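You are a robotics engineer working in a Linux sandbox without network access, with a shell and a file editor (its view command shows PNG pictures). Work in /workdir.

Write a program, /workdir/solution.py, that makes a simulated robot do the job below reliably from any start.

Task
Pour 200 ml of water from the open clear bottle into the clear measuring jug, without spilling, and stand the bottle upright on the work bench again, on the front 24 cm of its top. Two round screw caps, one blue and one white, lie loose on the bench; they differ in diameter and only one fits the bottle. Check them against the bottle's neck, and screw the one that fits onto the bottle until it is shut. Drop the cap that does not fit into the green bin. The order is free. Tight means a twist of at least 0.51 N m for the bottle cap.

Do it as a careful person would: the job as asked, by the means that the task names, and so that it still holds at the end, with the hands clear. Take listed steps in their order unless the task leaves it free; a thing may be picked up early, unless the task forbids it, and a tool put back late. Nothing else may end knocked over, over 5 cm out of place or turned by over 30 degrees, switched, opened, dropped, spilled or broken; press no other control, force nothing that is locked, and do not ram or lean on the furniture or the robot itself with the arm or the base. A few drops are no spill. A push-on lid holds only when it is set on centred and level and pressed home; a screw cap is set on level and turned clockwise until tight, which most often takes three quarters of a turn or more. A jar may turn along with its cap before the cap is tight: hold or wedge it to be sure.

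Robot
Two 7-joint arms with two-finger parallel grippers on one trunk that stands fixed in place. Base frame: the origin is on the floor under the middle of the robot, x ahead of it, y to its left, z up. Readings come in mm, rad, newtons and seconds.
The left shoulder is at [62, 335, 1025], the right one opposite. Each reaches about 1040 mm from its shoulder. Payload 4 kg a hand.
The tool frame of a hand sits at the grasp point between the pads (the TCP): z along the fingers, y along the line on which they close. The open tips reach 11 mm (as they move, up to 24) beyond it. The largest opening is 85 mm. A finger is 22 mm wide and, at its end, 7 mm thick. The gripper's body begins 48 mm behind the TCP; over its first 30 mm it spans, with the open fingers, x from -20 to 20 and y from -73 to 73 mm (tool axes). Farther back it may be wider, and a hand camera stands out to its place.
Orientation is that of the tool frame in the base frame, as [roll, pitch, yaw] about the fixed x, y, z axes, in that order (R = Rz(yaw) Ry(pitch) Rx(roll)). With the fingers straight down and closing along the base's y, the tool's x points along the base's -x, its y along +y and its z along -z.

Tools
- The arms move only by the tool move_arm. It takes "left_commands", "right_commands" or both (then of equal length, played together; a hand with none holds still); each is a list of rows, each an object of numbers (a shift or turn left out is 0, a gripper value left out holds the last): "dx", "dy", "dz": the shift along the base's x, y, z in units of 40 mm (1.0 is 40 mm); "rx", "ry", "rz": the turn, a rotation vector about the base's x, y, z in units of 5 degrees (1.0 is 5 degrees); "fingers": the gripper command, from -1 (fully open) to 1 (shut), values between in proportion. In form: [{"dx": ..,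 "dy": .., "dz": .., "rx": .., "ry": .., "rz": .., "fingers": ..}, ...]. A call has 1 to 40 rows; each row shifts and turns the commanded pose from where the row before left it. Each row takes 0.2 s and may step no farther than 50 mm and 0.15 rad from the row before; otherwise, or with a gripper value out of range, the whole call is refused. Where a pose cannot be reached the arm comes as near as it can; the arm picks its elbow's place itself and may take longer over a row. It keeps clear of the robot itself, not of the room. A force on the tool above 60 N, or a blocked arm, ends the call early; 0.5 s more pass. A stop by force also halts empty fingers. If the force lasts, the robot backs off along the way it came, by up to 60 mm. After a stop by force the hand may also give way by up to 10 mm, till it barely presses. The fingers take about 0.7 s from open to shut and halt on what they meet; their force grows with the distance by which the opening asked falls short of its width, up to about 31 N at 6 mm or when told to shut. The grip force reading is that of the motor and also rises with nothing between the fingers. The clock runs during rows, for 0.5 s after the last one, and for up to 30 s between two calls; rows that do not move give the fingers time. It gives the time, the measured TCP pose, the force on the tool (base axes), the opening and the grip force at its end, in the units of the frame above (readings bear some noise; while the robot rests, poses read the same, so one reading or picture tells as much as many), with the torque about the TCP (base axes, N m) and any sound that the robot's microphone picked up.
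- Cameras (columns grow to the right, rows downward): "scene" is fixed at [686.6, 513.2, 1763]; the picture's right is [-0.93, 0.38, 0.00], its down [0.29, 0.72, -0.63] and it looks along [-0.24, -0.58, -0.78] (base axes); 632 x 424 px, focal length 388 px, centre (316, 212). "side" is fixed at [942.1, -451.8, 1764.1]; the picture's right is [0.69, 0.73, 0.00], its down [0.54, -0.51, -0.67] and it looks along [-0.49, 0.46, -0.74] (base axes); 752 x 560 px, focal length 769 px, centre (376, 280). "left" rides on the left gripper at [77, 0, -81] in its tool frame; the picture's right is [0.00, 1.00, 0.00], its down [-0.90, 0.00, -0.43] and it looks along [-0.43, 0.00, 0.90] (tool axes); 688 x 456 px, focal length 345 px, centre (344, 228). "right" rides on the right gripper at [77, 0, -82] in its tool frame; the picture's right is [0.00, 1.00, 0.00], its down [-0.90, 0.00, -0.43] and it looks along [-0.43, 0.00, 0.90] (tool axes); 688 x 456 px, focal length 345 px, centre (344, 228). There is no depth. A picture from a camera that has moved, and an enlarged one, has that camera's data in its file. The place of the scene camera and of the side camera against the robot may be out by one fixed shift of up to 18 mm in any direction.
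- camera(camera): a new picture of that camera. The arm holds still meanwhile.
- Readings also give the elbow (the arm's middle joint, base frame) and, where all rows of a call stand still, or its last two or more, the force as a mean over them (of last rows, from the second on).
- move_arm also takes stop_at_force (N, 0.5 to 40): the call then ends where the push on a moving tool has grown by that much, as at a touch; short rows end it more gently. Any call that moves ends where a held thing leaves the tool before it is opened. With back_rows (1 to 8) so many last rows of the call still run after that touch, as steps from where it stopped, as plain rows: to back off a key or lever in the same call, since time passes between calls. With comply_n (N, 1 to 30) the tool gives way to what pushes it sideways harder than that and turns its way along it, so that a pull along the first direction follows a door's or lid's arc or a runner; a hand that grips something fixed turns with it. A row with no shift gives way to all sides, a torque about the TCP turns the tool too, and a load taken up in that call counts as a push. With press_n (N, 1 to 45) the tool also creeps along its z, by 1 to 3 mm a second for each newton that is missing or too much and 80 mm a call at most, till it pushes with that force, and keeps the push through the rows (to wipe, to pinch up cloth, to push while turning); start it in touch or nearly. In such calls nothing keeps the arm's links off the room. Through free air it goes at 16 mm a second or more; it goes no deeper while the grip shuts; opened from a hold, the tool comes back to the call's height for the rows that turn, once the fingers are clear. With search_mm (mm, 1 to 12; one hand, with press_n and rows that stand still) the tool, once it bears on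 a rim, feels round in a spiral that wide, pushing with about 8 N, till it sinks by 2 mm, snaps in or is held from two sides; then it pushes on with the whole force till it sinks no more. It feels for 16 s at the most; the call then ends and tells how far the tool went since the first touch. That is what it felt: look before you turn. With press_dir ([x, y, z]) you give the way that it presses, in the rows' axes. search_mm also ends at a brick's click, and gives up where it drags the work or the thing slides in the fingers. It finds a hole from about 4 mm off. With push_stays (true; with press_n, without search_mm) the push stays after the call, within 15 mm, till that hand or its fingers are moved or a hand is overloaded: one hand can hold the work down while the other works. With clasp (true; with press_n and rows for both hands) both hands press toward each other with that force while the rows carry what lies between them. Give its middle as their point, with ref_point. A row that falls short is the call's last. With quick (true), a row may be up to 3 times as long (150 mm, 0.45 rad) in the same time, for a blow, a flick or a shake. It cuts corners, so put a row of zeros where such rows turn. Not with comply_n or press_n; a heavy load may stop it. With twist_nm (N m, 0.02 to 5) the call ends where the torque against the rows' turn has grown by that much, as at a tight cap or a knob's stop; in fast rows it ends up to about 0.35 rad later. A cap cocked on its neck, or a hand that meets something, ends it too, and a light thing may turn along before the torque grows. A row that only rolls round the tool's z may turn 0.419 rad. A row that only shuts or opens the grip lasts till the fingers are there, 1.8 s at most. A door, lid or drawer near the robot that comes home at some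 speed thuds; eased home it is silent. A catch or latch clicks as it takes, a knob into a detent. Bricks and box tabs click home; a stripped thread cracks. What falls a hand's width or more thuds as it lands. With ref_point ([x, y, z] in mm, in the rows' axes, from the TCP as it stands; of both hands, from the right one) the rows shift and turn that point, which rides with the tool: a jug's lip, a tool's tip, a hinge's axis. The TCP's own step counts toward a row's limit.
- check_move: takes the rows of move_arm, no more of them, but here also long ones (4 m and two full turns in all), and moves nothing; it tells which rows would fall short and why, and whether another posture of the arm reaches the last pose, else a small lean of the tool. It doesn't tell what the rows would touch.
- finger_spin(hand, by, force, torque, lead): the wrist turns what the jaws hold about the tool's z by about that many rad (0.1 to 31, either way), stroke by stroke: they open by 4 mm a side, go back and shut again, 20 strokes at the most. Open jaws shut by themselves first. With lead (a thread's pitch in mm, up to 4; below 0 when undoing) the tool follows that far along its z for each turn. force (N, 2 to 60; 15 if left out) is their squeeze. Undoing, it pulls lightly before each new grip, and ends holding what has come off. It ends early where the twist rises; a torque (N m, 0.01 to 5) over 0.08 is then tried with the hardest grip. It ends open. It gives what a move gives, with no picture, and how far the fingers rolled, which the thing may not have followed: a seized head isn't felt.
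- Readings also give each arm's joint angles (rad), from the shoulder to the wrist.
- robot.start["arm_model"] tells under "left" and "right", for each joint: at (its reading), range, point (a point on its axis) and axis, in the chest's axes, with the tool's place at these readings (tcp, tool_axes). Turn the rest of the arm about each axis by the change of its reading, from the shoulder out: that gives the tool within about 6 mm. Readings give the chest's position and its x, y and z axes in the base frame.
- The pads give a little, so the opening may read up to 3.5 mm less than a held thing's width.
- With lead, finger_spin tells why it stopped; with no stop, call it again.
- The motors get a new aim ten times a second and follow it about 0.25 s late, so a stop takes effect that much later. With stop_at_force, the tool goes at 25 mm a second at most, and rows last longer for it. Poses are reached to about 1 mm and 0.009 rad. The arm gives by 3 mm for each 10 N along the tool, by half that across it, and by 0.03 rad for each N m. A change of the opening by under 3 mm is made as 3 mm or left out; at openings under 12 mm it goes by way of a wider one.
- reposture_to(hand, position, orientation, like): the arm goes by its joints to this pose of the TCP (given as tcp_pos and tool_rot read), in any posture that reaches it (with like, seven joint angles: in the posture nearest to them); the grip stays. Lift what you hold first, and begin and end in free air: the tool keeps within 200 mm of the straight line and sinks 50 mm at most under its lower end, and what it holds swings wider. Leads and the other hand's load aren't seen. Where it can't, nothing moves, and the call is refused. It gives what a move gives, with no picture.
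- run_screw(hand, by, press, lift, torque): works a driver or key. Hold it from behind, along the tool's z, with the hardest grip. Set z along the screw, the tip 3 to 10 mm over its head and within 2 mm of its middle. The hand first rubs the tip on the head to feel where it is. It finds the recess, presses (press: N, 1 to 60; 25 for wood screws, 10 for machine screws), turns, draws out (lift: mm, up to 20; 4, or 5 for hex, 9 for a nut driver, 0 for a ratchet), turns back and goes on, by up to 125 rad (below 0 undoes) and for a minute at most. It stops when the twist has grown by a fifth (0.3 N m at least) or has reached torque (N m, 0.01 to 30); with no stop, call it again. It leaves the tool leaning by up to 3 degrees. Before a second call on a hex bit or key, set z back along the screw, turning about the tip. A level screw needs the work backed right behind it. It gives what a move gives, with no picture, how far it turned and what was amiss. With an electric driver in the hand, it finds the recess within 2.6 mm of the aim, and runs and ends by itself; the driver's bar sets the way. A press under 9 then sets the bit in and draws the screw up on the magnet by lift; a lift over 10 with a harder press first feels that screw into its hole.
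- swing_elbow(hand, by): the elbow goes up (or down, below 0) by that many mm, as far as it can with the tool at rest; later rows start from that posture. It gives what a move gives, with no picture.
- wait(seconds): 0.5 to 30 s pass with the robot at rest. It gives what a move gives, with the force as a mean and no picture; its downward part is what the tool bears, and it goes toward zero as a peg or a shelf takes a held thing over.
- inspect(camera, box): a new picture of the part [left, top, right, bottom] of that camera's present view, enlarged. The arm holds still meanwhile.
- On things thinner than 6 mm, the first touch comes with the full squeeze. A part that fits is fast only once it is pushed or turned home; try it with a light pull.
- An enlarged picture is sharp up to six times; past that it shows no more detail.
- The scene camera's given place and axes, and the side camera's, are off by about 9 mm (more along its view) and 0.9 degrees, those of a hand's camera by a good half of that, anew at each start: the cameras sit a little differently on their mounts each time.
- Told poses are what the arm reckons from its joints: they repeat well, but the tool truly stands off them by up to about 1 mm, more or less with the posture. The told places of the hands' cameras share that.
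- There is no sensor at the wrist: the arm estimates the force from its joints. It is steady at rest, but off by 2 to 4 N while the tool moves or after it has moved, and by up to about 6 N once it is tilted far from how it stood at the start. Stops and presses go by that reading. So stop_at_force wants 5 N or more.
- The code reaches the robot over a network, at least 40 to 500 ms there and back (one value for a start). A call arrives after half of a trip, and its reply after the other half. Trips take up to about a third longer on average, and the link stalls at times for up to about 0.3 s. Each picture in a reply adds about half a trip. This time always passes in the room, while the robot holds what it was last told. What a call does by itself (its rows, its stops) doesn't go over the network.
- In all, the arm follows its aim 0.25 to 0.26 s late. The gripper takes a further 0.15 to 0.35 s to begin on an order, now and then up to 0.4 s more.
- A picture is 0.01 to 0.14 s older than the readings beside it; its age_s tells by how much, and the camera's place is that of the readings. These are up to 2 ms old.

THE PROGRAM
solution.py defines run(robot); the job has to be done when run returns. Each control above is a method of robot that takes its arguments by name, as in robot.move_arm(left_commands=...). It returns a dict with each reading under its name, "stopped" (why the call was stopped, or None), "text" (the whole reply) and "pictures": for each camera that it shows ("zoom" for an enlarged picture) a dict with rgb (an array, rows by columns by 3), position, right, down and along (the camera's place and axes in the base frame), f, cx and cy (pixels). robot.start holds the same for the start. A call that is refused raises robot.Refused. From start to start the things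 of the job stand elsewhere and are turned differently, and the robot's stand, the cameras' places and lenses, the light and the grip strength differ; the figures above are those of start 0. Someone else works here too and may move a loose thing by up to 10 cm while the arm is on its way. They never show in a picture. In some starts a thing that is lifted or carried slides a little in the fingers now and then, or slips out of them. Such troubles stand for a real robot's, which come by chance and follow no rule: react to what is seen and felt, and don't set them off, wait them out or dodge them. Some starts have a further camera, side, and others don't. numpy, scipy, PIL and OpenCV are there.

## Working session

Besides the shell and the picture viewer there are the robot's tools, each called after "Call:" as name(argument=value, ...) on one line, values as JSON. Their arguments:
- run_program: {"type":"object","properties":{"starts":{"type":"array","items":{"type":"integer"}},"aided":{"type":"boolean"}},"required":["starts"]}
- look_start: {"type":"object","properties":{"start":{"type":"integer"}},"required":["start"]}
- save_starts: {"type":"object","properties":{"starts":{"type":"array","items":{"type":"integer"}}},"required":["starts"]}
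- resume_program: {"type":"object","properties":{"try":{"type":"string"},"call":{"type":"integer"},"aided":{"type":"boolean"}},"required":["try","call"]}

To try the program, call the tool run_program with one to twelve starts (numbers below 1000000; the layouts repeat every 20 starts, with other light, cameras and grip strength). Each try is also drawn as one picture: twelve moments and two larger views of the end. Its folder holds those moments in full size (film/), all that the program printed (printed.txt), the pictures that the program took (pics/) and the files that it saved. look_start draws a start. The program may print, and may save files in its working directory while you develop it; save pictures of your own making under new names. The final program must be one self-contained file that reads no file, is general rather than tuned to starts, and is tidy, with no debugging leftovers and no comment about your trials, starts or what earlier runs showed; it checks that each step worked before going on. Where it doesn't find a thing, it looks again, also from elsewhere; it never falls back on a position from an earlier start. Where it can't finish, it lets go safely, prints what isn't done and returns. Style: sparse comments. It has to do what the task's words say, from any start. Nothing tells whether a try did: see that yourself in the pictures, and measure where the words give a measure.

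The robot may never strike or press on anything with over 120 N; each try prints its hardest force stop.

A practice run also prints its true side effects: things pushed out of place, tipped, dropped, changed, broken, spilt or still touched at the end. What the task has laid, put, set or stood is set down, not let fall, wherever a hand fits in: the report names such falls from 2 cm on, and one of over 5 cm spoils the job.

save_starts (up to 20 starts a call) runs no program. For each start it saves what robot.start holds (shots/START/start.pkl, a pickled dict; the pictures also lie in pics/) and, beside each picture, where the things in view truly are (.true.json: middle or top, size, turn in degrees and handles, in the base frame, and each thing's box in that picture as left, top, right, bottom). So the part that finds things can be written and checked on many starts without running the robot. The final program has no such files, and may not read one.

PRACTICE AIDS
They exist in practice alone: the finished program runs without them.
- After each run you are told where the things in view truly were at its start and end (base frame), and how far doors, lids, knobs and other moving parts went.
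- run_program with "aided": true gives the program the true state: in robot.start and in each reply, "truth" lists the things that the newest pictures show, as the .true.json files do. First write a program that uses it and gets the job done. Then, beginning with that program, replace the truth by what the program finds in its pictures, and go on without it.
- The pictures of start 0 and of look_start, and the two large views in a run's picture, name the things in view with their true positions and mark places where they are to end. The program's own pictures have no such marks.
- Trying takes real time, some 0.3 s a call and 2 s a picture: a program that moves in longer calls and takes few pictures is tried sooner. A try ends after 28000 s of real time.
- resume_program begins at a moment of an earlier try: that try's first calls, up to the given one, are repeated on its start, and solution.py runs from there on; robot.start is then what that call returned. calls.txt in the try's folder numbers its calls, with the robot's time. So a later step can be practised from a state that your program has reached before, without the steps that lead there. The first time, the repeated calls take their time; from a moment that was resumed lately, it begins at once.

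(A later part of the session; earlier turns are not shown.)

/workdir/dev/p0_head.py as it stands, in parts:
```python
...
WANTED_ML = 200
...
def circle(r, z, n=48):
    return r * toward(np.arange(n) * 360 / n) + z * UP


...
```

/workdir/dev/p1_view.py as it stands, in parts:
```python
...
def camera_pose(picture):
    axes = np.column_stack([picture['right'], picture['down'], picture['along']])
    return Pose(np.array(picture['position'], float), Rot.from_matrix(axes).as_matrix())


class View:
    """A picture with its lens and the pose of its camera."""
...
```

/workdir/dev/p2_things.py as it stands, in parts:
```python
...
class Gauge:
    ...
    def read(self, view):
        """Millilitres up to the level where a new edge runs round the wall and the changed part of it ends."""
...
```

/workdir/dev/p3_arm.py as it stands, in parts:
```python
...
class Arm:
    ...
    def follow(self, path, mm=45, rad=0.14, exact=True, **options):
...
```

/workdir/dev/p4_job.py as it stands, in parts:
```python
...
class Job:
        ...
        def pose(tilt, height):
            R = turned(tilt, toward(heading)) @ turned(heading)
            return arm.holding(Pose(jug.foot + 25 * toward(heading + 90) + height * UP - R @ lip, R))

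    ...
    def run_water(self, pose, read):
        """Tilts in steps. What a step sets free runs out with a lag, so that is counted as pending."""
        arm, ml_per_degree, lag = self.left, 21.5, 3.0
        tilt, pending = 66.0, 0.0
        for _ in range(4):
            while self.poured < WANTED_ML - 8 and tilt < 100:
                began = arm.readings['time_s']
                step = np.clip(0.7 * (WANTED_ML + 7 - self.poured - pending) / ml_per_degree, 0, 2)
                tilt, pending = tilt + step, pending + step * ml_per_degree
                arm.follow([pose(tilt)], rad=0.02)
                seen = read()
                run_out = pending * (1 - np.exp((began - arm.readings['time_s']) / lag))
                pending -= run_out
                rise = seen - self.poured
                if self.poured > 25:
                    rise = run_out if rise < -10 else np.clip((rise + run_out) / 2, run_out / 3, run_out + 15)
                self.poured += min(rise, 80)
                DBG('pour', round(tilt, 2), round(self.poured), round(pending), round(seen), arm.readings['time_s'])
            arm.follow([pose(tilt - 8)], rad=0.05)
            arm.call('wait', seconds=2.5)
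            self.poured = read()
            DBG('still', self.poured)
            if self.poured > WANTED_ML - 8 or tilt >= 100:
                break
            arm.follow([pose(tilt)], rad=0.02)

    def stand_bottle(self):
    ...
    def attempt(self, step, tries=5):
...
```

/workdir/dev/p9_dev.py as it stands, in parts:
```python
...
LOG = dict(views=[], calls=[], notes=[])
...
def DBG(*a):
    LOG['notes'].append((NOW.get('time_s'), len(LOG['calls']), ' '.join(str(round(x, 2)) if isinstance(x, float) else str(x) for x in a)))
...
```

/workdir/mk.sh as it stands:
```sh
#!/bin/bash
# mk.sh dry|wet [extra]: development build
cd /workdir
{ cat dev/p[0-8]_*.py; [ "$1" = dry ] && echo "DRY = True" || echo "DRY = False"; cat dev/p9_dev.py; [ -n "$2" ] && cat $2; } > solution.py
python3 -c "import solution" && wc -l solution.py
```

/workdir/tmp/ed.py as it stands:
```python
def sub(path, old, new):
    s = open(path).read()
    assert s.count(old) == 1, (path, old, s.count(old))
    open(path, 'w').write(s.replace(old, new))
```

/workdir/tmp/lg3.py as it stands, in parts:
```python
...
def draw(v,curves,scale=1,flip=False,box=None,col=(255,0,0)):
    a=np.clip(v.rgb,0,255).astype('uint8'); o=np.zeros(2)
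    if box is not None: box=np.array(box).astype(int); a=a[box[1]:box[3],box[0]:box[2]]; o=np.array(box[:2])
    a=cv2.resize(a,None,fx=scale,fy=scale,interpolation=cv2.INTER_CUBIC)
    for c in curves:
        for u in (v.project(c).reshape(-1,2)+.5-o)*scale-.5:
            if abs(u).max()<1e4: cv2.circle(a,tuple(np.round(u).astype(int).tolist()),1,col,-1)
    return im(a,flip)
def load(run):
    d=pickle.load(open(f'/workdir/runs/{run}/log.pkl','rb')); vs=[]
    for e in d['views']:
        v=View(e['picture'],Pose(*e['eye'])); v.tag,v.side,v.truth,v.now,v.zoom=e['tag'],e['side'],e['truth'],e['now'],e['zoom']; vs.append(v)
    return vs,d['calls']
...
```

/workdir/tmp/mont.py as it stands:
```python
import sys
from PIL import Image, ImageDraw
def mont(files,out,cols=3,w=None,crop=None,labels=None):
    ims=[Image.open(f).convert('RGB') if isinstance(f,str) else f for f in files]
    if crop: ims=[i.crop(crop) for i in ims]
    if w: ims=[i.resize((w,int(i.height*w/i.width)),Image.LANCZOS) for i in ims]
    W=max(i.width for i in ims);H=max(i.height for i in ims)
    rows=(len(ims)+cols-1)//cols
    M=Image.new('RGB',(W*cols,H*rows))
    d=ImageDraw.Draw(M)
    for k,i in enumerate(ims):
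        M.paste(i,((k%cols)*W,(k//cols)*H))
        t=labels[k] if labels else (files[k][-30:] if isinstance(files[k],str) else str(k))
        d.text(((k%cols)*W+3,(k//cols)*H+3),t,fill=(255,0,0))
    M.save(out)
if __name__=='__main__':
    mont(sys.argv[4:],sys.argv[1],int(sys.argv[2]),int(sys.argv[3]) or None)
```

Call:
run_program(starts=[312,314,315,319,320,327,341,350])

```text
start 312: the program ran to its end; ended at 453 s after 233 calls; force stops 0; side effects: none; picture: runs/021_start312/film.png
truly, at the start (base frame, mm): water bottle middle [597.0, 1.0, 979.0], turned 28.0 degrees; measuring jug middle [562.0, -228.0, 952.0], turned 133.0 degrees; bench front edge top [500.0, -50.0, 880.0], turned 180.0 degrees; canister cap middle [480.0, -30.0, 888.0], turned 180.0 degrees; passed bin middle [646.0, 215.0, 910.0], turned -101.0 degrees; bottle cap middle [480.0, 170.0, 888.0], turned 180.0 degrees; green start button middle [695.0, -160.0, 961.0], slid to -0.0 (shut 0.0, open 4.0)
truly, at the end (base frame, mm): water bottle middle [485.0, 382.0, 979.0], turned 5.0 degrees; measuring jug middle [562.0, -228.0, 952.0], turned 133.0 degrees; bench front edge top [500.0, -50.0, 880.0], turned 180.0 degrees; canister cap middle [647.0, 214.0, 892.0], turned 180.0 degrees; passed bin middle [646.0, 215.0, 910.0], turned -101.0 degrees; bottle cap middle [485.0, 382.0, 1073.0], turned -44.0 degrees; tester power switch middle [697.0, -340.0, 966.0], turned to 0.0 degrees (shut 0.0, open 90.0); green start button middle [695.0, -160.0, 961.0], slid to -0.0 (shut 0.0, open 4.0); rework bin middle [730.0, 385.0, 910.0], turned 180.0 degrees
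truly, parts that move: green start button slides from 0 (shut) to 4 (open) mm: -0 at the start, -0 to -0 on the way, -0 at the end; yellow read button slides from 0 (shut) to 4 (open) mm: -0 at the start, -0 to -0 on the way, -0 at the end; tester power switch turns from 0 (shut) to 90 (open) degrees: 0 at the start, 0 to 0 on the way, 0 at the end; tester lid turns from 0 (shut) to 100 (open) degrees: 100 at the start, 100 to 100 on the way, 100 at the end; test probes slides from 0 (shut) to 3 (open) mm: -0 at the start, -0 to -0 on the way, -0 at the end
The collar of the neck is 41 mm wide: the blue cap (41 mm) fits, the white cap (48 mm) does not.
Poured 205 ml.
The job is done.

start 314: the program ran to its end; ended at 433 s after 238 calls; force stops 0; side effects: none; picture: runs/021_start314/film.png
truly, at the start (base frame, mm): water bottle middle [584.0, -20.0, 979.0], turned 95.0 degrees; measuring jug middle [559.0, -324.0, 952.0], turned 123.0 degrees; bench front edge top [500.0, -100.0, 880.0], turned 180.0 degrees; canister cap middle [480.0, -80.0, 888.0], turned 180.0 degrees; passed bin middle [667.0, 168.0, 910.0], turned 47.0 degrees; bottle cap middle [480.0, 120.0, 888.0], turned 180.0 degrees
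truly, at the end (base frame, mm): water bottle middle [484.0, 299.0, 979.0], turned 81.0 degrees; measuring jug middle [559.0, -324.0, 952.0], turned 123.0 degrees; bench front edge top [500.0, -100.0, 880.0], turned 180.0 degrees; canister cap middle [666.0, 168.0, 892.0], turned 179.0 degrees; passed bin middle [667.0, 168.0, 910.0], turned 47.0 degrees; bottle cap middle [484.0, 299.0, 1073.0], turned -59.0 degrees; tester power switch middle [697.0, -390.0, 966.0], turned to 0.0 degrees (shut 0.0, open 90.0); green start button middle [695.0, -210.0, 961.0], slid to -0.0 (shut 0.0, open 4.0); rework bin middle [730.0, 335.0, 910.0], turned 180.0 degrees; test probes middle [842.0, -297.0, 960.0], slid to -0.0 (shut 0.0, open 3.0)
truly, parts that move: yellow read button slides from 0 (shut) to 4 (open) mm: -0 at the start, -0 to -0 on the way, -0 at the end; green start button slides from 0 (shut) to 4 (open) mm: -0 at the start, -0 to -0 on the way, -0 at the end; tester power switch turns from 0 (shut) to 90 (open) degrees: 0 at the start, 0 to 0 on the way, 0 at the end; tester lid turns from 0 (shut) to 100 (open) degrees: 100 at the start, 100 to 100 on the way, 100 at the end; test probes slides from 0 (shut) to 3 (open) mm: -0 at the start, -0 to -0 on the way, -0 at the end
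The collar of the neck is 42 mm wide: the blue cap (41 mm) fits, the white cap (48 mm) does not.
Poured 199 ml.
The job is done.

start 315: the program ran to its end; ended at 406 s after 237 calls; force stops 0; side effects: none; picture: runs/021_start315/film.png
truly, at the start (base frame, mm): water bottle middle [571.0, -32.0, 979.0], turned 180.0 degrees; measuring jug middle [577.0, -226.0, 952.0], turned 119.0 degrees; bench front edge top [500.0, -50.0, 880.0], turned 180.0 degrees; canister cap middle [480.0, -30.0, 888.0], turned 180.0 degrees; passed bin middle [654.0, 204.0, 910.0], turned -159.0 degrees; bottle cap middle [480.0, 170.0, 888.0], turned 180.0 degrees
truly, at the end (base frame, mm): water bottle middle [488.0, 360.0, 979.0], turned 170.0 degrees; measuring jug middle [577.0, -226.0, 952.0], turned 119.0 degrees; bench front edge top [500.0, -50.0, 880.0], turned 180.0 degrees; canister cap middle [655.0, 203.0, 892.0], turned 148.0 degrees; passed bin middle [654.0, 204.0, 910.0], turned -159.0 degrees; bottle cap middle [488.0, 360.0, 1073.0], turned -50.0 degrees; tester power switch middle [697.0, -340.0, 966.0], turned to 0.0 degrees (shut 0.0, open 90.0); green start button middle [695.0, -160.0, 961.0], slid to -0.0 (shut 0.0, open 4.0); rework bin middle [730.0, 385.0, 910.0], turned 180.0 degrees
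truly, parts that move: yellow read button slides from 0 (shut) to 4 (open) mm: -0 at the start, -0 to -0 on the way, -0 at the end; green start button slides from 0 (shut) to 4 (open) mm: -0 at the start, -0 to -0 on the way, -0 at the end; tester power switch turns from 0 (shut) to 90 (open) degrees: 0 at the start, 0 to 0 on the way, 0 at the end; tester lid turns from 0 (shut) to 100 (open) degrees: 100 at the start, 100 to 100 on the way, 100 at the end; test probes slides from 0 (shut) to 3 (open) mm: -0 at the start, -0 to -0 on the way, -0 at the end
The collar of the neck is 41 mm wide: the blue cap (41 mm) fits, the white cap (48 mm) does not.
Poured 193 ml.
The job is done.

start 319: the program ran to its end; ended at 477 s after 291 calls; force stops 0; side effects: none; picture: runs/021_start319/film.png
truly, at the start (base frame, mm): water bottle middle [577.0, -38.0, 979.0], turned -25.0 degrees; measuring jug middle [573.0, -274.0, 952.0], turned 35.0 degrees; bench front edge top [500.0, -100.0, 880.0], turned 180.0 degrees; canister cap middle [480.0, -80.0, 888.0], turned 180.0 degrees; passed bin middle [670.0, 182.0, 910.0], turned -92.0 degrees; bottle cap middle [480.0, 120.0, 888.0], turned 180.0 degrees
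truly, at the end (base frame, mm): water bottle middle [485.0, 320.0, 979.0], turned -40.0 degrees; measuring jug middle [527.0, -213.0, 952.0], turned 37.0 degrees; bench front edge top [500.0, -100.0, 880.0], turned 180.0 degrees; canister cap middle [670.0, 180.0, 892.0], turned -165.0 degrees; passed bin middle [670.0, 182.0, 910.0], turned -92.0 degrees; bottle cap middle [485.0, 320.0, 1073.0], turned -55.0 degrees; tester power switch middle [697.0, -390.0, 966.0], turned to 0.0 degrees (shut 0.0, open 90.0); green start button middle [695.0, -210.0, 961.0], slid to -0.0 (shut 0.0, open 4.0); rework bin middle [730.0, 335.0, 910.0], turned 180.0 degrees; test probes middle [842.0, -297.0, 960.0], slid to -0.0 (shut 0.0, open 3.0)
truly, parts that move: yellow read button slides from 0 (shut) to 4 (open) mm: -0 at the start, -0 to -0 on the way, -0 at the end; green start button slides from 0 (shut) to 4 (open) mm: -0 at the start, -0 to -0 on the way, -0 at the end; tester power switch turns from 0 (shut) to 90 (open) degrees: 0 at the start, 0 to 0 on the way, 0 at the end; tester lid turns from 0 (shut) to 100 (open) degrees: 100 at the start, 100 to 100 on the way, 100 at the end; test probes slides from 0 (shut) to 3 (open) mm: -0 at the start, -0 to -0 on the way, -0 at the end
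The collar of the neck is 42 mm wide: the blue cap (41 mm) fits, the white cap (48 mm) does not.
Trouble: the jug is not seen where it was.
Poured 200 ml.
The job is done.

start 320: the program ran to its end; ended at 387 s after 237 calls; force stops 0; side effects: none; picture: runs/021_start320/film.png
truly, at the start (base frame, mm): water bottle middle [589.0, -1.0, 979.0], turned 41.0 degrees; measuring jug middle [587.0, -279.0, 952.0], turned -86.0 degrees; bench front edge top [500.0, -100.0, 880.0], turned 180.0 degrees; canister cap middle [480.0, -80.0, 888.0], turned 180.0 degrees; passed bin middle [657.0, 162.0, 910.0], turned 44.0 degrees; bottle cap middle [480.0, 120.0, 888.0], turned 180.0 degrees
truly, at the end (base frame, mm): water bottle middle [484.0, 302.0, 979.0], turned 20.0 degrees; measuring jug middle [587.0, -279.0, 952.0], turned -86.0 degrees; bench front edge top [500.0, -100.0, 880.0], turned 180.0 degrees; canister cap middle [659.0, 169.0, 892.0], turned 179.0 degrees; passed bin middle [657.0, 162.0, 910.0], turned 44.0 degrees; bottle cap middle [484.0, 302.0, 1073.0], turned -55.0 degrees; tester power switch middle [697.0, -390.0, 966.0], turned to 0.0 degrees (shut 0.0, open 90.0); green start button middle [695.0, -210.0, 961.0], slid to -0.0 (shut 0.0, open 4.0); rework bin middle [730.0, 335.0, 910.0], turned 180.0 degrees; test probes middle [842.0, -297.0, 960.0], slid to -0.0 (shut 0.0, open 3.0)
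truly, parts that move: yellow read button slides from 0 (shut) to 4 (open) mm: -0 at the start, -0 to -0 on the way, -0 at the end; green start button slides from 0 (shut) to 4 (open) mm: -0 at the start, -0 to -0 on the way, -0 at the end; tester power switch turns from 0 (shut) to 90 (open) degrees: 0 at the start, 0 to 0 on the way, 0 at the end; tester lid turns from 0 (shut) to 100 (open) degrees: 100 at the start, 100 to 100 on the way, 100 at the end; test probes slides from 0 (shut) to 3 (open) mm: -0 at the start, -0 to -0 on the way, -0 at the end
The collar of the neck is 41 mm wide: the blue cap (41 mm) fits, the white cap (48 mm) does not.
Poured 192 ml.
The job is done.

start 327: the program ran to its end; ended at 412 s after 240 calls; force stops 0; side effects: none; picture: runs/021_start327/film.png
truly, at the start (base frame, mm): water bottle middle [603.0, 61.0, 979.0], turned -133.0 degrees; measuring jug middle [545.0, -200.0, 952.0], turned 180.0 degrees; bench front edge top [500.0, -100.0, 880.0], turned 180.0 degrees; canister cap middle [480.0, -80.0, 888.0], turned 180.0 degrees; passed bin middle [730.0, 200.0, 910.0], turned 180.0 degrees; bottle cap middle [480.0, 120.0, 888.0], turned 180.0 degrees; green start button middle [695.0, -210.0, 961.0], slid to -0.0 (shut 0.0, open 4.0)
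truly, at the end (base frame, mm): water bottle middle [486.0, 302.0, 979.0], turned -150.0 degrees; measuring jug middle [545.0, -200.0, 952.0], turned 180.0 degrees; bench front edge top [500.0, -100.0, 880.0], turned 180.0 degrees; canister cap middle [748.0, 200.0, 892.0], turned 49.0 degrees; passed bin middle [730.0, 200.0, 910.0], turned 180.0 degrees; bottle cap middle [486.0, 302.0, 1073.0], turned -53.0 degrees; tester power switch middle [697.0, -390.0, 966.0], turned to 0.0 degrees (shut 0.0, open 90.0); green start button middle [695.0, -210.0, 961.0], slid to -0.0 (shut 0.0, open 4.0); rework bin middle [730.0, 335.0, 910.0], turned 180.0 degrees; test probes middle [842.0, -297.0, 960.0], slid to -0.0 (shut 0.0, open 3.0)
truly, parts that move: green start button slides from 0 (shut) to 4 (open) mm: -0 at the start, -0 to -0 on the way, -0 at the end; yellow read button slides from 0 (shut) to 4 (open) mm: -0 at the start, -0 to -0 on the way, -0 at the end; tester power switch turns from 0 (shut) to 90 (open) degrees: 0 at the start, 0 to 0 on the way, 0 at the end; tester lid turns from 0 (shut) to 100 (open) degrees: 100 at the start, 100 to 100 on the way, 100 at the end; test probes slides from 0 (shut) to 3 (open) mm: -0 at the start, -0 to -0 on the way, -0 at the end
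The collar of the neck is 42 mm wide: the blue cap (41 mm) fits, the white cap (48 mm) does not.
Poured 201 ml.
The job is done.

start 341: the program ran to its end; ended at 440 s after 234 calls; force stops 0; side effects: none; picture: runs/021_start341/film.png
truly, at the start (base frame, mm): water bottle middle [642.0, -76.0, 979.0], turned 180.0 degrees; measuring jug middle [614.0, -323.0, 952.0], turned 165.0 degrees; bench front edge top [550.0, -150.0, 880.0], turned 180.0 degrees; canister cap middle [530.0, -130.0, 888.0], turned 180.0 degrees; passed bin middle [780.0, 150.0, 910.0], turned 180.0 degrees; bottle cap middle [530.0, 70.0, 888.0], turned 180.0 degrees
truly, at the end (base frame, mm): water bottle middle [536.0, 263.0, 979.0], turned 121.0 degrees; measuring jug middle [614.0, -323.0, 952.0], turned 165.0 degrees; bench front edge top [550.0, -150.0, 880.0], turned 180.0 degrees; canister cap middle [794.0, 148.0, 892.0], turned 106.0 degrees; passed bin middle [780.0, 150.0, 910.0], turned 180.0 degrees; bottle cap middle [536.0, 263.0, 1073.0], turned -54.0 degrees; tester power switch middle [747.0, -440.0, 966.0], turned to 0.0 degrees (shut 0.0, open 90.0); green start button middle [745.0, -260.0, 961.0], slid to -0.0 (shut 0.0, open 4.0)
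truly, parts that move: yellow read button slides from 0 (shut) to 4 (open) mm: -0 at the start, -0 to -0 on the way, -0 at the end; green start button slides from 0 (shut) to 4 (open) mm: -0 at the start, -0 to -0 on the way, -0 at the end; tester power switch turns from 0 (shut) to 90 (open) degrees: 0 at the start, 0 to 0 on the way, 0 at the end; tester lid turns from 0 (shut) to 100 (open) degrees: 100 at the start, 100 to 100 on the way, 100 at the end; test probes slides from 0 (shut) to 3 (open) mm: -0 at the start, -0 to -0 on the way, -0 at the end
The collar of the neck is 42 mm wide: the blue cap (41 mm) fits, the white cap (48 mm) does not.
Poured 205 ml.
The job is done.

start 350: the program ran to its end; ended at 464 s after 302 calls; force stops 0; side effects: none; picture: runs/021_start350/film.png
truly, at the start (base frame, mm): water bottle middle [524.0, -120.0, 979.0], turned 114.0 degrees; measuring jug middle [511.0, -298.0, 952.0], turned -149.0 degrees; bench front edge top [450.0, -150.0, 880.0], turned 180.0 degrees; canister cap middle [430.0, -130.0, 888.0], turned 180.0 degrees; passed bin middle [649.0, 117.0, 910.0], turned -147.0 degrees; bottle cap middle [430.0, 70.0, 888.0], turned 180.0 degrees; green start button middle [645.0, -260.0, 961.0], slid to -0.0 (shut 0.0, open 4.0)
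truly, at the end (base frame, mm): water bottle middle [435.0, 261.0, 979.0], turned 96.0 degrees; measuring jug middle [511.0, -298.0, 952.0], turned -149.0 degrees; bench front edge top [450.0, -150.0, 880.0], turned 180.0 degrees; canister cap middle [649.0, 116.0, 892.0], turned 166.0 degrees; passed bin middle [649.0, 117.0, 910.0], turned -147.0 degrees; bottle cap middle [435.0, 261.0, 1073.0], turned -59.0 degrees; tester power switch middle [647.0, -440.0, 966.0], turned to 0.0 degrees (shut 0.0, open 90.0); green start button middle [645.0, -260.0, 961.0], slid to -0.0 (shut 0.0, open 4.0); rework bin middle [680.0, 285.0, 910.0], turned 180.0 degrees; circuit board middle [680.0, 510.0, 889.0], turned -98.0 degrees
truly, parts that move: green start button slides from 0 (shut) to 4 (open) mm: -0 at the start, -0 to -0 on the way, -0 at the end; yellow read button slides from 0 (shut) to 4 (open) mm: -0 at the start, -0 to -0 on the way, -0 at the end; tester power switch turns from 0 (shut) to 90 (open) degrees: 0 at the start, 0 to 0 on the way, 0 at the end; test probes slides from 0 (shut) to 3 (open) mm: -0 at the start, -0 to -0 on the way, -0 at the end; tester lid turns from 0 (shut) to 100 (open) degrees: 100 at the start, 100 to 100 on the way, 100 at the end
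The collar of the neck is 42 mm wide: the blue cap (41 mm) fits, the white cap (48 mm) does not.
Poured 200 ml.
Trouble: the bottle is not seen where it was.
The job is done.
```

```bash
cd /workdir/tmp && python3 chk.py 021 319:527,-213,37; tail -n +135 ../runs/021_start350/calls.txt | awk '{printf "%s:%s:%s ", $1,$2,$4}'; echo; ls ../runs/021_start350/pics | grep png | sort -n | tail -42 | tr '\n' ' '
```

```text
312 0.5 [ 5.94 -2.46 -5.57] 203 ['Poured 205 ml.', 'The job is done.']
314 0.48 [6.64 9.34 1.75] 191 ['Poured 199 ml.', 'The job is done.']
315 0.36 [ 6.56  2.06 -0.5 ] 180 ['Poured 193 ml.', 'The job is done.']
319 0.62 [-5.3 -6.8  5.8] 199 ['Trouble: the jug is not seen where it was.', 'Poured 200 ml.', 'The job is done.']
320 0.65 [-0.99 -4.04 -3.35] 194 ['Poured 192 ml.', 'The job is done.']
327 0.49 [ 3.36  5.71 -2.81] 196 ['Poured 201 ml.', 'The job is done.']
341 0.58 [-5.19  5.06 -4.4 ] 209 ['Poured 205 ml.', 'The job is done.']
350 0.43 [-7.65  3.81  9.07] 195 ['Poured 200 ml.', 'Trouble: the bottle is not seen where it was.', 'The job is done.']
135:186.8:move_arm 136:187.8:wait 137:187.9:camera 138:189.9:move_arm 139:189.9:check_move 140:190.9:move_arm 141:192.9:move_arm 142:192.9:check_move 143:195.7:move_arm 144:195.8:check_move 145:196.6:move_arm 146:208.2:reposture_to 147:209.0:move_arm 148:209.0:check_move 149:209.8:move_arm 150:222.9:reposture_to 151:223.7:move_arm 152:223.8:check_move 153:226.2:move_arm 154:227.2:wait 155:227.3:camera 156:230.5:move_arm 157:231.6:wait 158:231.6:camera 159:234.9:move_arm 160:235.9:wait 161:236.0:camera 162:238.5:move_arm 163:239.6:wait 164:239.6:camera 165:242.1:move_arm 166:244.4:move_arm 167:247.2:move_arm 168:248.2:wait 169:248.3:camera 170:248.6:check_move 171:250.9:move_arm 172:252.0:wait 173:252.0:camera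 174:253.0:move_arm 175:253.1:check_move 176:256.6:move_arm 177:257.7:wait 178:257.8:camera 179:264.3:move_arm 180:265.4:wait 181:265.4:camera 182:270.4:move_arm 183:271.5:wait 184:271.6:camera 185:274.6:move_arm 186:276.3:move_arm 187:277.4:wait 188:277.4:camera 189:280.8:move_arm 190:282.4:move_arm 191:285.2:move_arm 192:286.5:move_arm 193:287.6:wait 194:287.6:camera 195:288.6:move_arm 196:319.5:finger_spin 197:332.2:finger_spin 198:333.3:wait 199:333.4:camera 200:335.4:move_arm 201:338.4:move_arm 202:338.5:check_move 203:341.4:move_arm 204:342.6:move_arm 205:342.6:check_move 206:344.8:move_arm 207:346.1:move_arm 208:346.3:check_move 209:349.2:move_arm 210:350.3:wait 211:350.3:camera 212:353.6:move_arm 213:354.7:wait 214:354.8:camera 215:358.1:move_arm 216:359.1:wait 217:359.2:camera 218:361.7:move_arm 219:362.8:wait 220:362.8:camera 221:365.3:move_arm 222:367.4:move_arm 223:370.2:move_arm 224:371.4:check_move 225:374.6:move_arm 226:375.7:wait 227:375.8:camera 228:379.0:move_arm 229:380.1:wait 230:380.1:camera 231:383.4:move_arm 232:384.4:wait 233:384.5:camera 234:387.0:move_arm 235:388.1:wait 236:388.1:camera 237:390.6:move_arm 238:391.8:move_arm 239:394.7:move_arm 240:396.1:move_arm 241:397.1:wait 242:397.2:camera 243:397.4:check_move 244:400.4:move_arm 245:401.6:wait 246:401.6:camera 247:402.5:move_arm 248:403.5:move_arm 249:403.6:check_move 250:404.3:move_arm 251:405.3:move_arm 252:405.3:check_move 253:406.1:move_arm 254:406.9:move_arm 255:407.9:wait 256:408.0:camera 257:408.1:check_move 258:408.1:check_move 259:413.5:move_arm 260:414.6:wait 261:414.6:camera 262:414.7:check_move 263:417.1:move_arm 264:418.1:wait 265:418.2:camera 266:418.3:check_move 267:420.9:move_arm 268:421.9:wait 269:422.0:camera 270:422.1:check_move 271:424.4:move_arm 272:425.5:wait 273:425.6:camera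 274:425.6:check_move 275:428.0:move_arm 276:428.0:check_move 277:428.8:move_arm 278:440.3:reposture_to 279:441.1:move_arm 280:442.1:wait 281:442.2:camera 282:442.3:check_move 283:442.4:check_move 284:447.7:move_arm 285:448.8:wait 286:448.9:camera 287:449.0:check_move 288:451.4:move_arm 289:452.4:wait 290:452.5:camera 291:452.6:check_move 292:455.3:move_arm 293:456.4:wait 294:456.4:camera 295:456.5:check_move 296:458.9:move_arm 297:460.0:wait 298:460.0:camera 299:460.1:check_move 300:461.7:move_arm 301:463.8:wait 302:463.9:camera 
129_zoom.png 131_zoom.png 133_zoom.png 135_zoom.png 137_zoom.png 139_zoom.png 143_zoom.png 148_left.png 158_left.png 179_left.png 182_left.png 186_left.png 189_left.png 195_left.png 199_left.png 204_left.png 208_left.png 211_left.png 215_left.png 222_left.png 228_left.png 241_left.png 244_left.png 248_left.png 251_left.png 258_left.png 262_left.png 265_left.png 268_left.png 274_left.png 279_left.png 289_left.png 294_left.png 298_left.png 303_left.png 307_left.png 315_right.png 321_right.png 325_right.png 329_right.png 333_right.png 337_left.png 
```

View /workdir/tmp/m1.png

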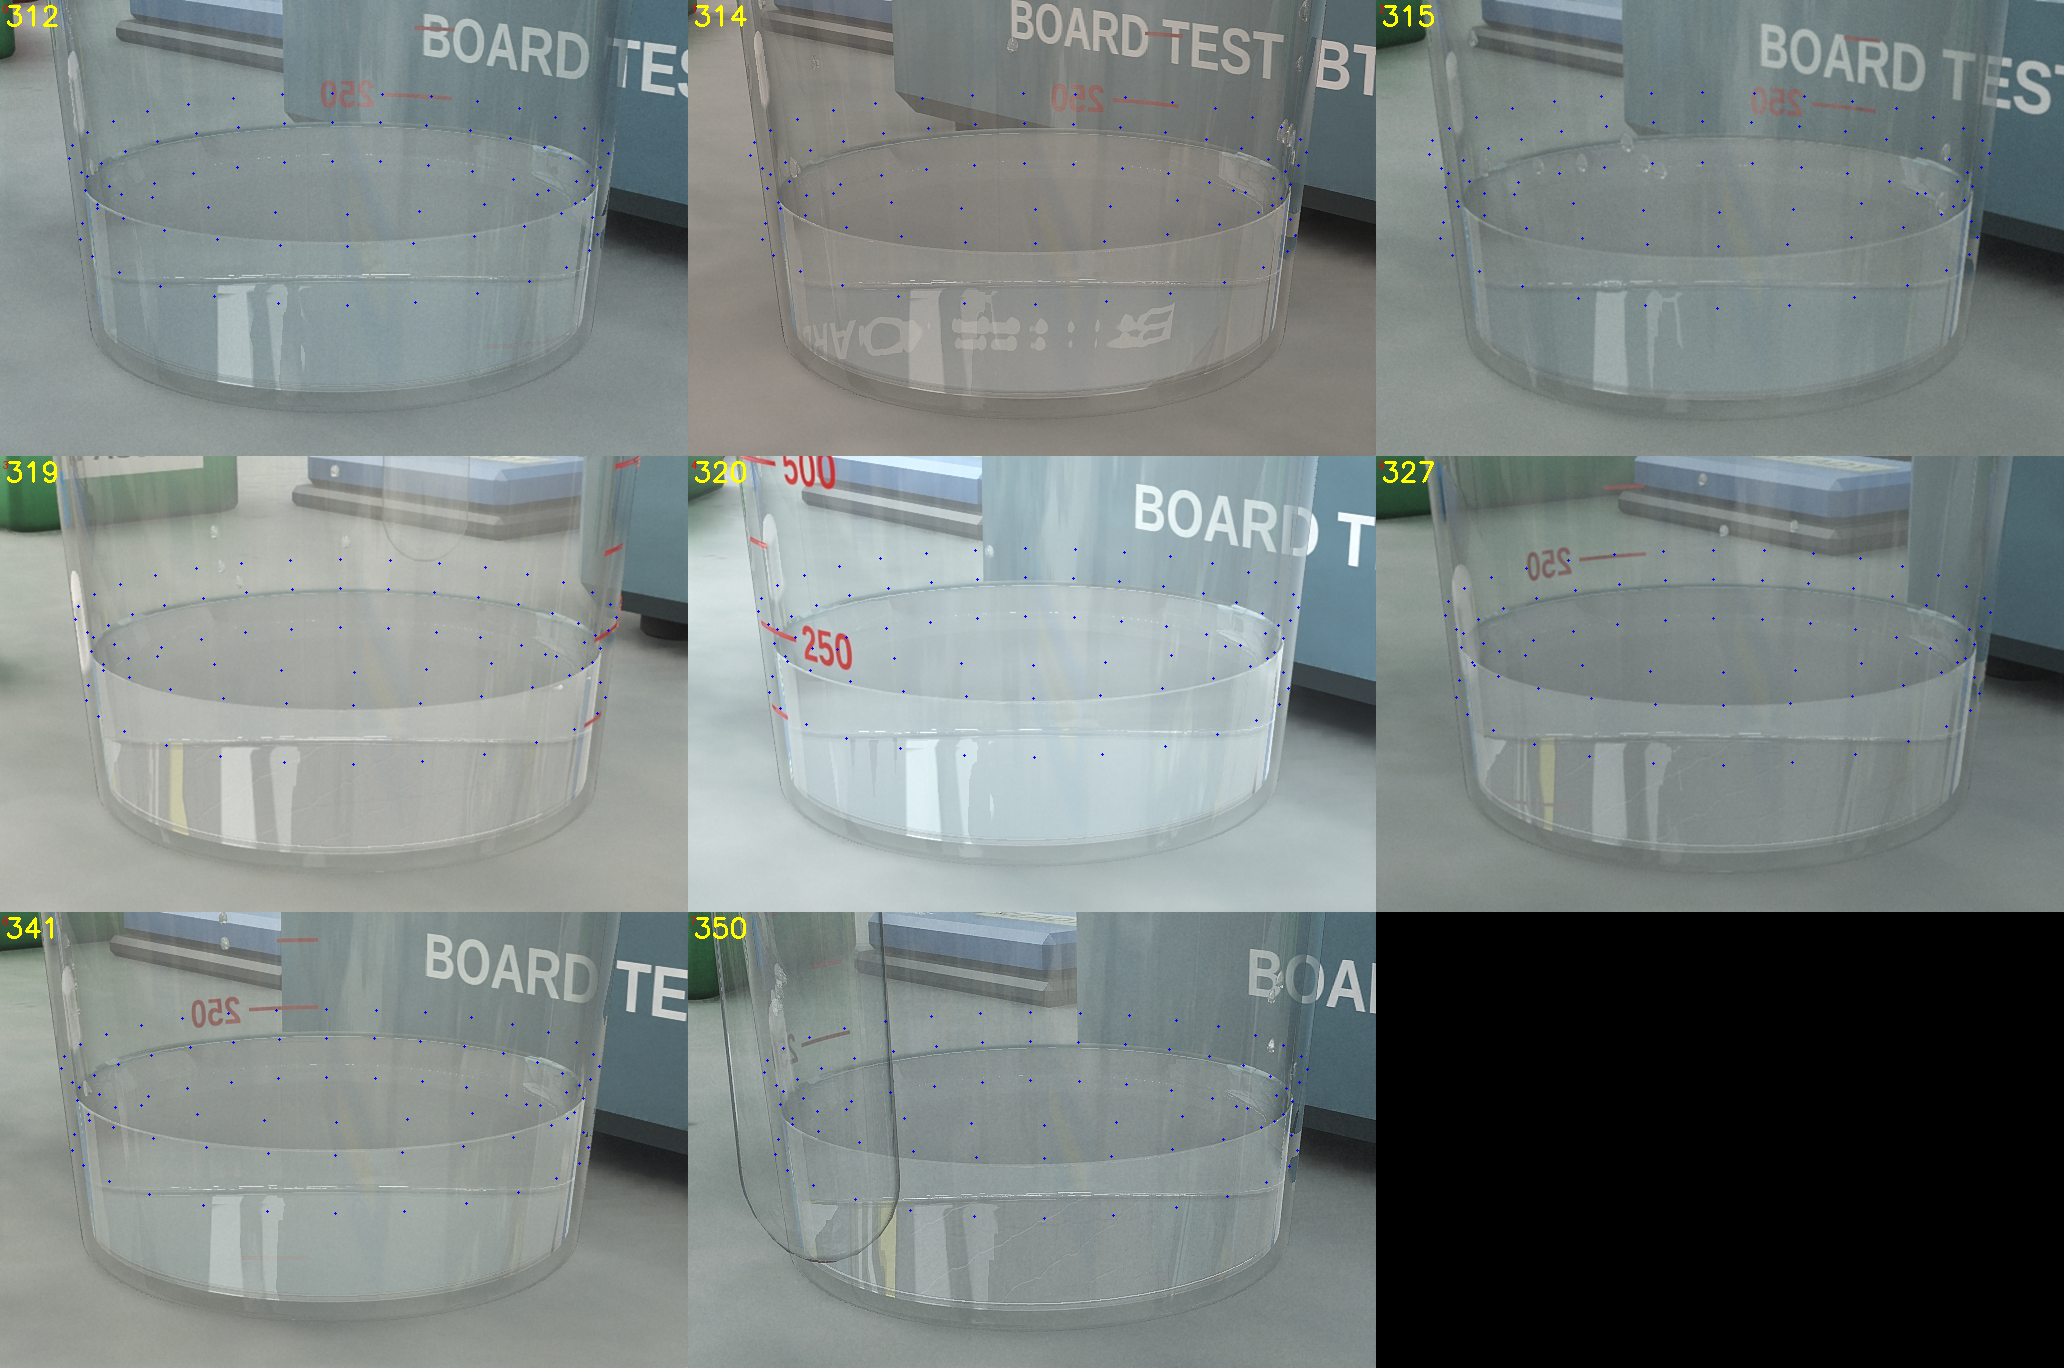

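```bash
cd /workdir/tmp && python3 - <<'E'
from lg3 import *
def pic(f):
    d=json.load(open(f.replace('.png','.json'))); d['rgb']=np.array(Image.open(f).convert('RGB')); return View(d,camera_pose(d))
ims=[]
for n in ('279_left','337_left'):
    v=pic(f'../runs/021_start350/pics/{n}.png')
    ims.append(draw(v,[np.array([435,261,880])+circle(20.5,204,16)],1))
v=pic('../runs/021_start341/pics/'+sorted([f for f in os.listdir('../runs/021_start341/pics') if f.endswith('png')],key=lambda f:int(f.split('_')[0]))[-1])
ims.append(draw(v,[np.array([536,263,880])+circle(20.5,204,16)],1))
mont(ims,'m2.png',3)
E
```

```text
(no output)
```

View /workdir/tmp/m2.png

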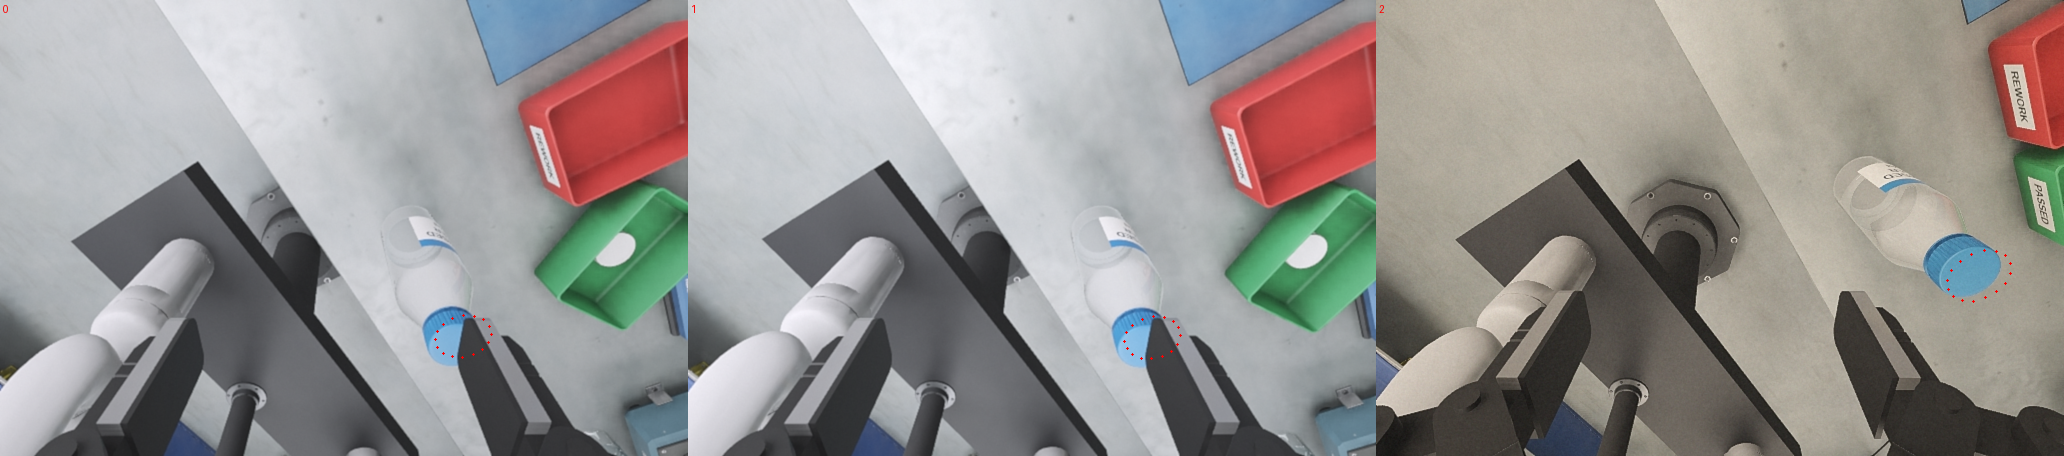

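```bash
cd /workdir && for d in runs/015_* runs/018_*; do echo -n "$d: "; grep -h " still\| pour " $d/notes.txt | tail -7 | awk '{ if ($3=="still") printf "[STILL %s] ", $4; else printf "(%s p%s n%s s%s) ", $4,$5,$6,$7}'; echo; done; for d in runs/019_* runs/02[01]_*; do echo -n "$(basename $d):$(awk '{if (p=="wait" && $4=="inspect") n++; p=$4} END {print n-1}' $d/calls.txt) "; done
```

```text
runs/015_start12: (86.0 p73 n62 s72) (88.0 p108 n64 s102) (89.14 p145 n50 s144) (89.51 p166 n38 s166) (89.62 p181 n26 s182) (89.62 p193 n16 s194) [STILL 198.66] 
runs/015_start13: (87.86 p145 n58 s145) (87.97 p165 n43 s168) (87.97 p176 n30 s172) (88.01 p188 n22 s191) (88.01 p191 n15 s189) (88.01 p201 n11 s205) [STILL 201.46] 
runs/015_start15: (88.0 p81 n55 s74) (90.0 p121 n54 s116) (91.05 p150 n43 s147) (91.47 p168 n32 s166) (91.69 p177 n23 s172) (91.92 p196 n17 s204) [STILL 198.56] 
runs/015_start16: (88.0 p82 n61 s76) (90.0 p123 n61 s122) (90.74 p147 n50 s143) (91.09 p169 n36 s170) (91.16 p183 n24 s184) (91.17 p193 n15 s194) [STILL 199.63] 
runs/015_start18: (88.0 p90 n42 s0) (90.0 p131 n41 s128) (91.15 p160 n34 s156) (91.6 p178 n22 s176) (91.8 p192 n14 s192) (91.85 p200 n8 s202) [STILL 206.19] 
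runs/015_start19: (86.0 p79 n66 s79) (88.0 p122 n62 s118) (88.74 p148 n50 s146) (89.03 p167 n37 s167) (89.13 p181 n26 s182) (89.13 p192 n17 s194) [STILL 196.57] 
runs/015_start3: (90.68 p136 n64 s135) (90.92 p155 n48 s153) (91.06 p171 n36 s172) (91.06 p184 n24 s186) (91.06 p192 n17 s191) (91.06 p198 n12 s198) [STILL 201.82] 
runs/015_start5: (89.89 p164 n40 s162) (89.98 p173 n31 s172) (90.07 p184 n24 s186) (90.07 p189 n17 s188) (90.08 p191 n13 s188) (90.17 p200 n11 s204) [STILL 196.36] 
runs/018_start20: (86.0 p75 n68 s71) (88.0 p113 n70 s111) (88.78 p142 n56 s140) (89.08 p165 n42 s167) (89.1 p182 n28 s185) (89.1 p195 n18 s198) [STILL 201.69] 
runs/018_start21: (89.49 p155 n49 s155) (89.58 p168 n36 s166) (89.68 p180 n26 s181) (89.69 p188 n18 s188) (89.7 p191 n13 s189) (89.79 p193 n10 s187) [STILL 199.57] 
runs/018_start22: (88.0 p95 n84 s86) (88.9 p120 n74 s115) (89.32 p147 n60 s151) (89.32 p164 n43 s163) (89.34 p179 n31 s182) (89.34 p192 n22 s197) [STILL 196.55] 
runs/018_start24: (86.0 p94 n68 s94) (87.49 p131 n62 s132) (87.92 p156 n47 s156) (88.06 p171 n33 s170) (88.15 p182 n23 s181) (88.21 p192 n16 s194) [STILL 199.81] 
runs/018_start26: (84.0 p79 n54 s74) (86.0 p119 n55 s117) (87.08 p146 n48 s143) (87.51 p171 n32 s171) (87.63 p188 n20 s190) (87.63 p203 n12 s209) [STILL 206.75] 
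runs/018_start27: (90.0 p148 n53 s148) (90.17 p167 n38 s167) (90.22 p173 n27 s167) (90.44 p181 n22 s178) (90.58 p188 n17 s189) (90.62 p196 n12 s197) [STILL 209.08] 
runs/018_start28: (89.53 p124 n68 s122) (90.03 p152 n53 s153) (90.12 p171 n37 s173) (90.12 p181 n25 s178) (90.17 p189 n17 s188) (90.2 p195 n12 s196) [STILL 200.84] 
runs/018_start29: (86.0 p80 n49 s76) (88.0 p118 n51 s113) (89.26 p150 n44 s148) (89.69 p175 n31 s177) (89.73 p190 n18 s192) (89.73 p205 n10 s212) [STILL 209.31] 
019_start103:1 019_start105:1 019_start110:1 019_start111:1 019_start113:1 019_start116:1 019_start117:1 019_start118:1 020_start200:1 020_start201:1 020_start202:1 020_start204:1 020_start206:1 020_start207:1 020_start208:1 020_start209:1 021_start312:1 021_start314:1 021_start315:1 021_start319:1 021_start320:1 021_start327:1 021_start341:1 021_start350:1 
```

```bash
cd /workdir && python3 - <<'E'
import sys
sys.path.insert(0, 'tmp')
from ed import sub
sub('dev/p4_job.py', '''        for _ in range(4):
            while self.poured < WANTED_ML - 8 and tilt < 100:
''', '''        for _ in range(4):
            arm.follow([pose(tilt)], rad=0.02)
            while self.poured < WANTED_ML - 8 and tilt < 100:
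''')
sub('dev/p4_job.py', '''            if self.poured > WANTED_ML - 8 or tilt >= 100:
                break
            arm.follow([pose(tilt)], rad=0.02)
''', '''            if self.poured > WANTED_ML - 5 or tilt >= 100:
                break
''')
E
cat > dev/x_short.py <<'E'

_water = Job.run_water
def water(self, pose, read):
    bias = [np.random.default_rng().choice([1.04, 1.06, 1.08, 1.12, 1.18])]
    DBG('bias', bias[0])
    def biased():
        if LOG['calls'][-1][0] == 'wait': bias[0] = 1
        return read() * bias[0]
    _water(self, pose, biased)
Job.run_water = water
def _run(robot):
    job = Job(robot)
    job.attempt(job.take_stock); job.attempt(job.fill_jug); job.attempt(job.stand_bottle)
E
./mk.sh wet dev/x_short.py
```

```text
1486 solution.py
```

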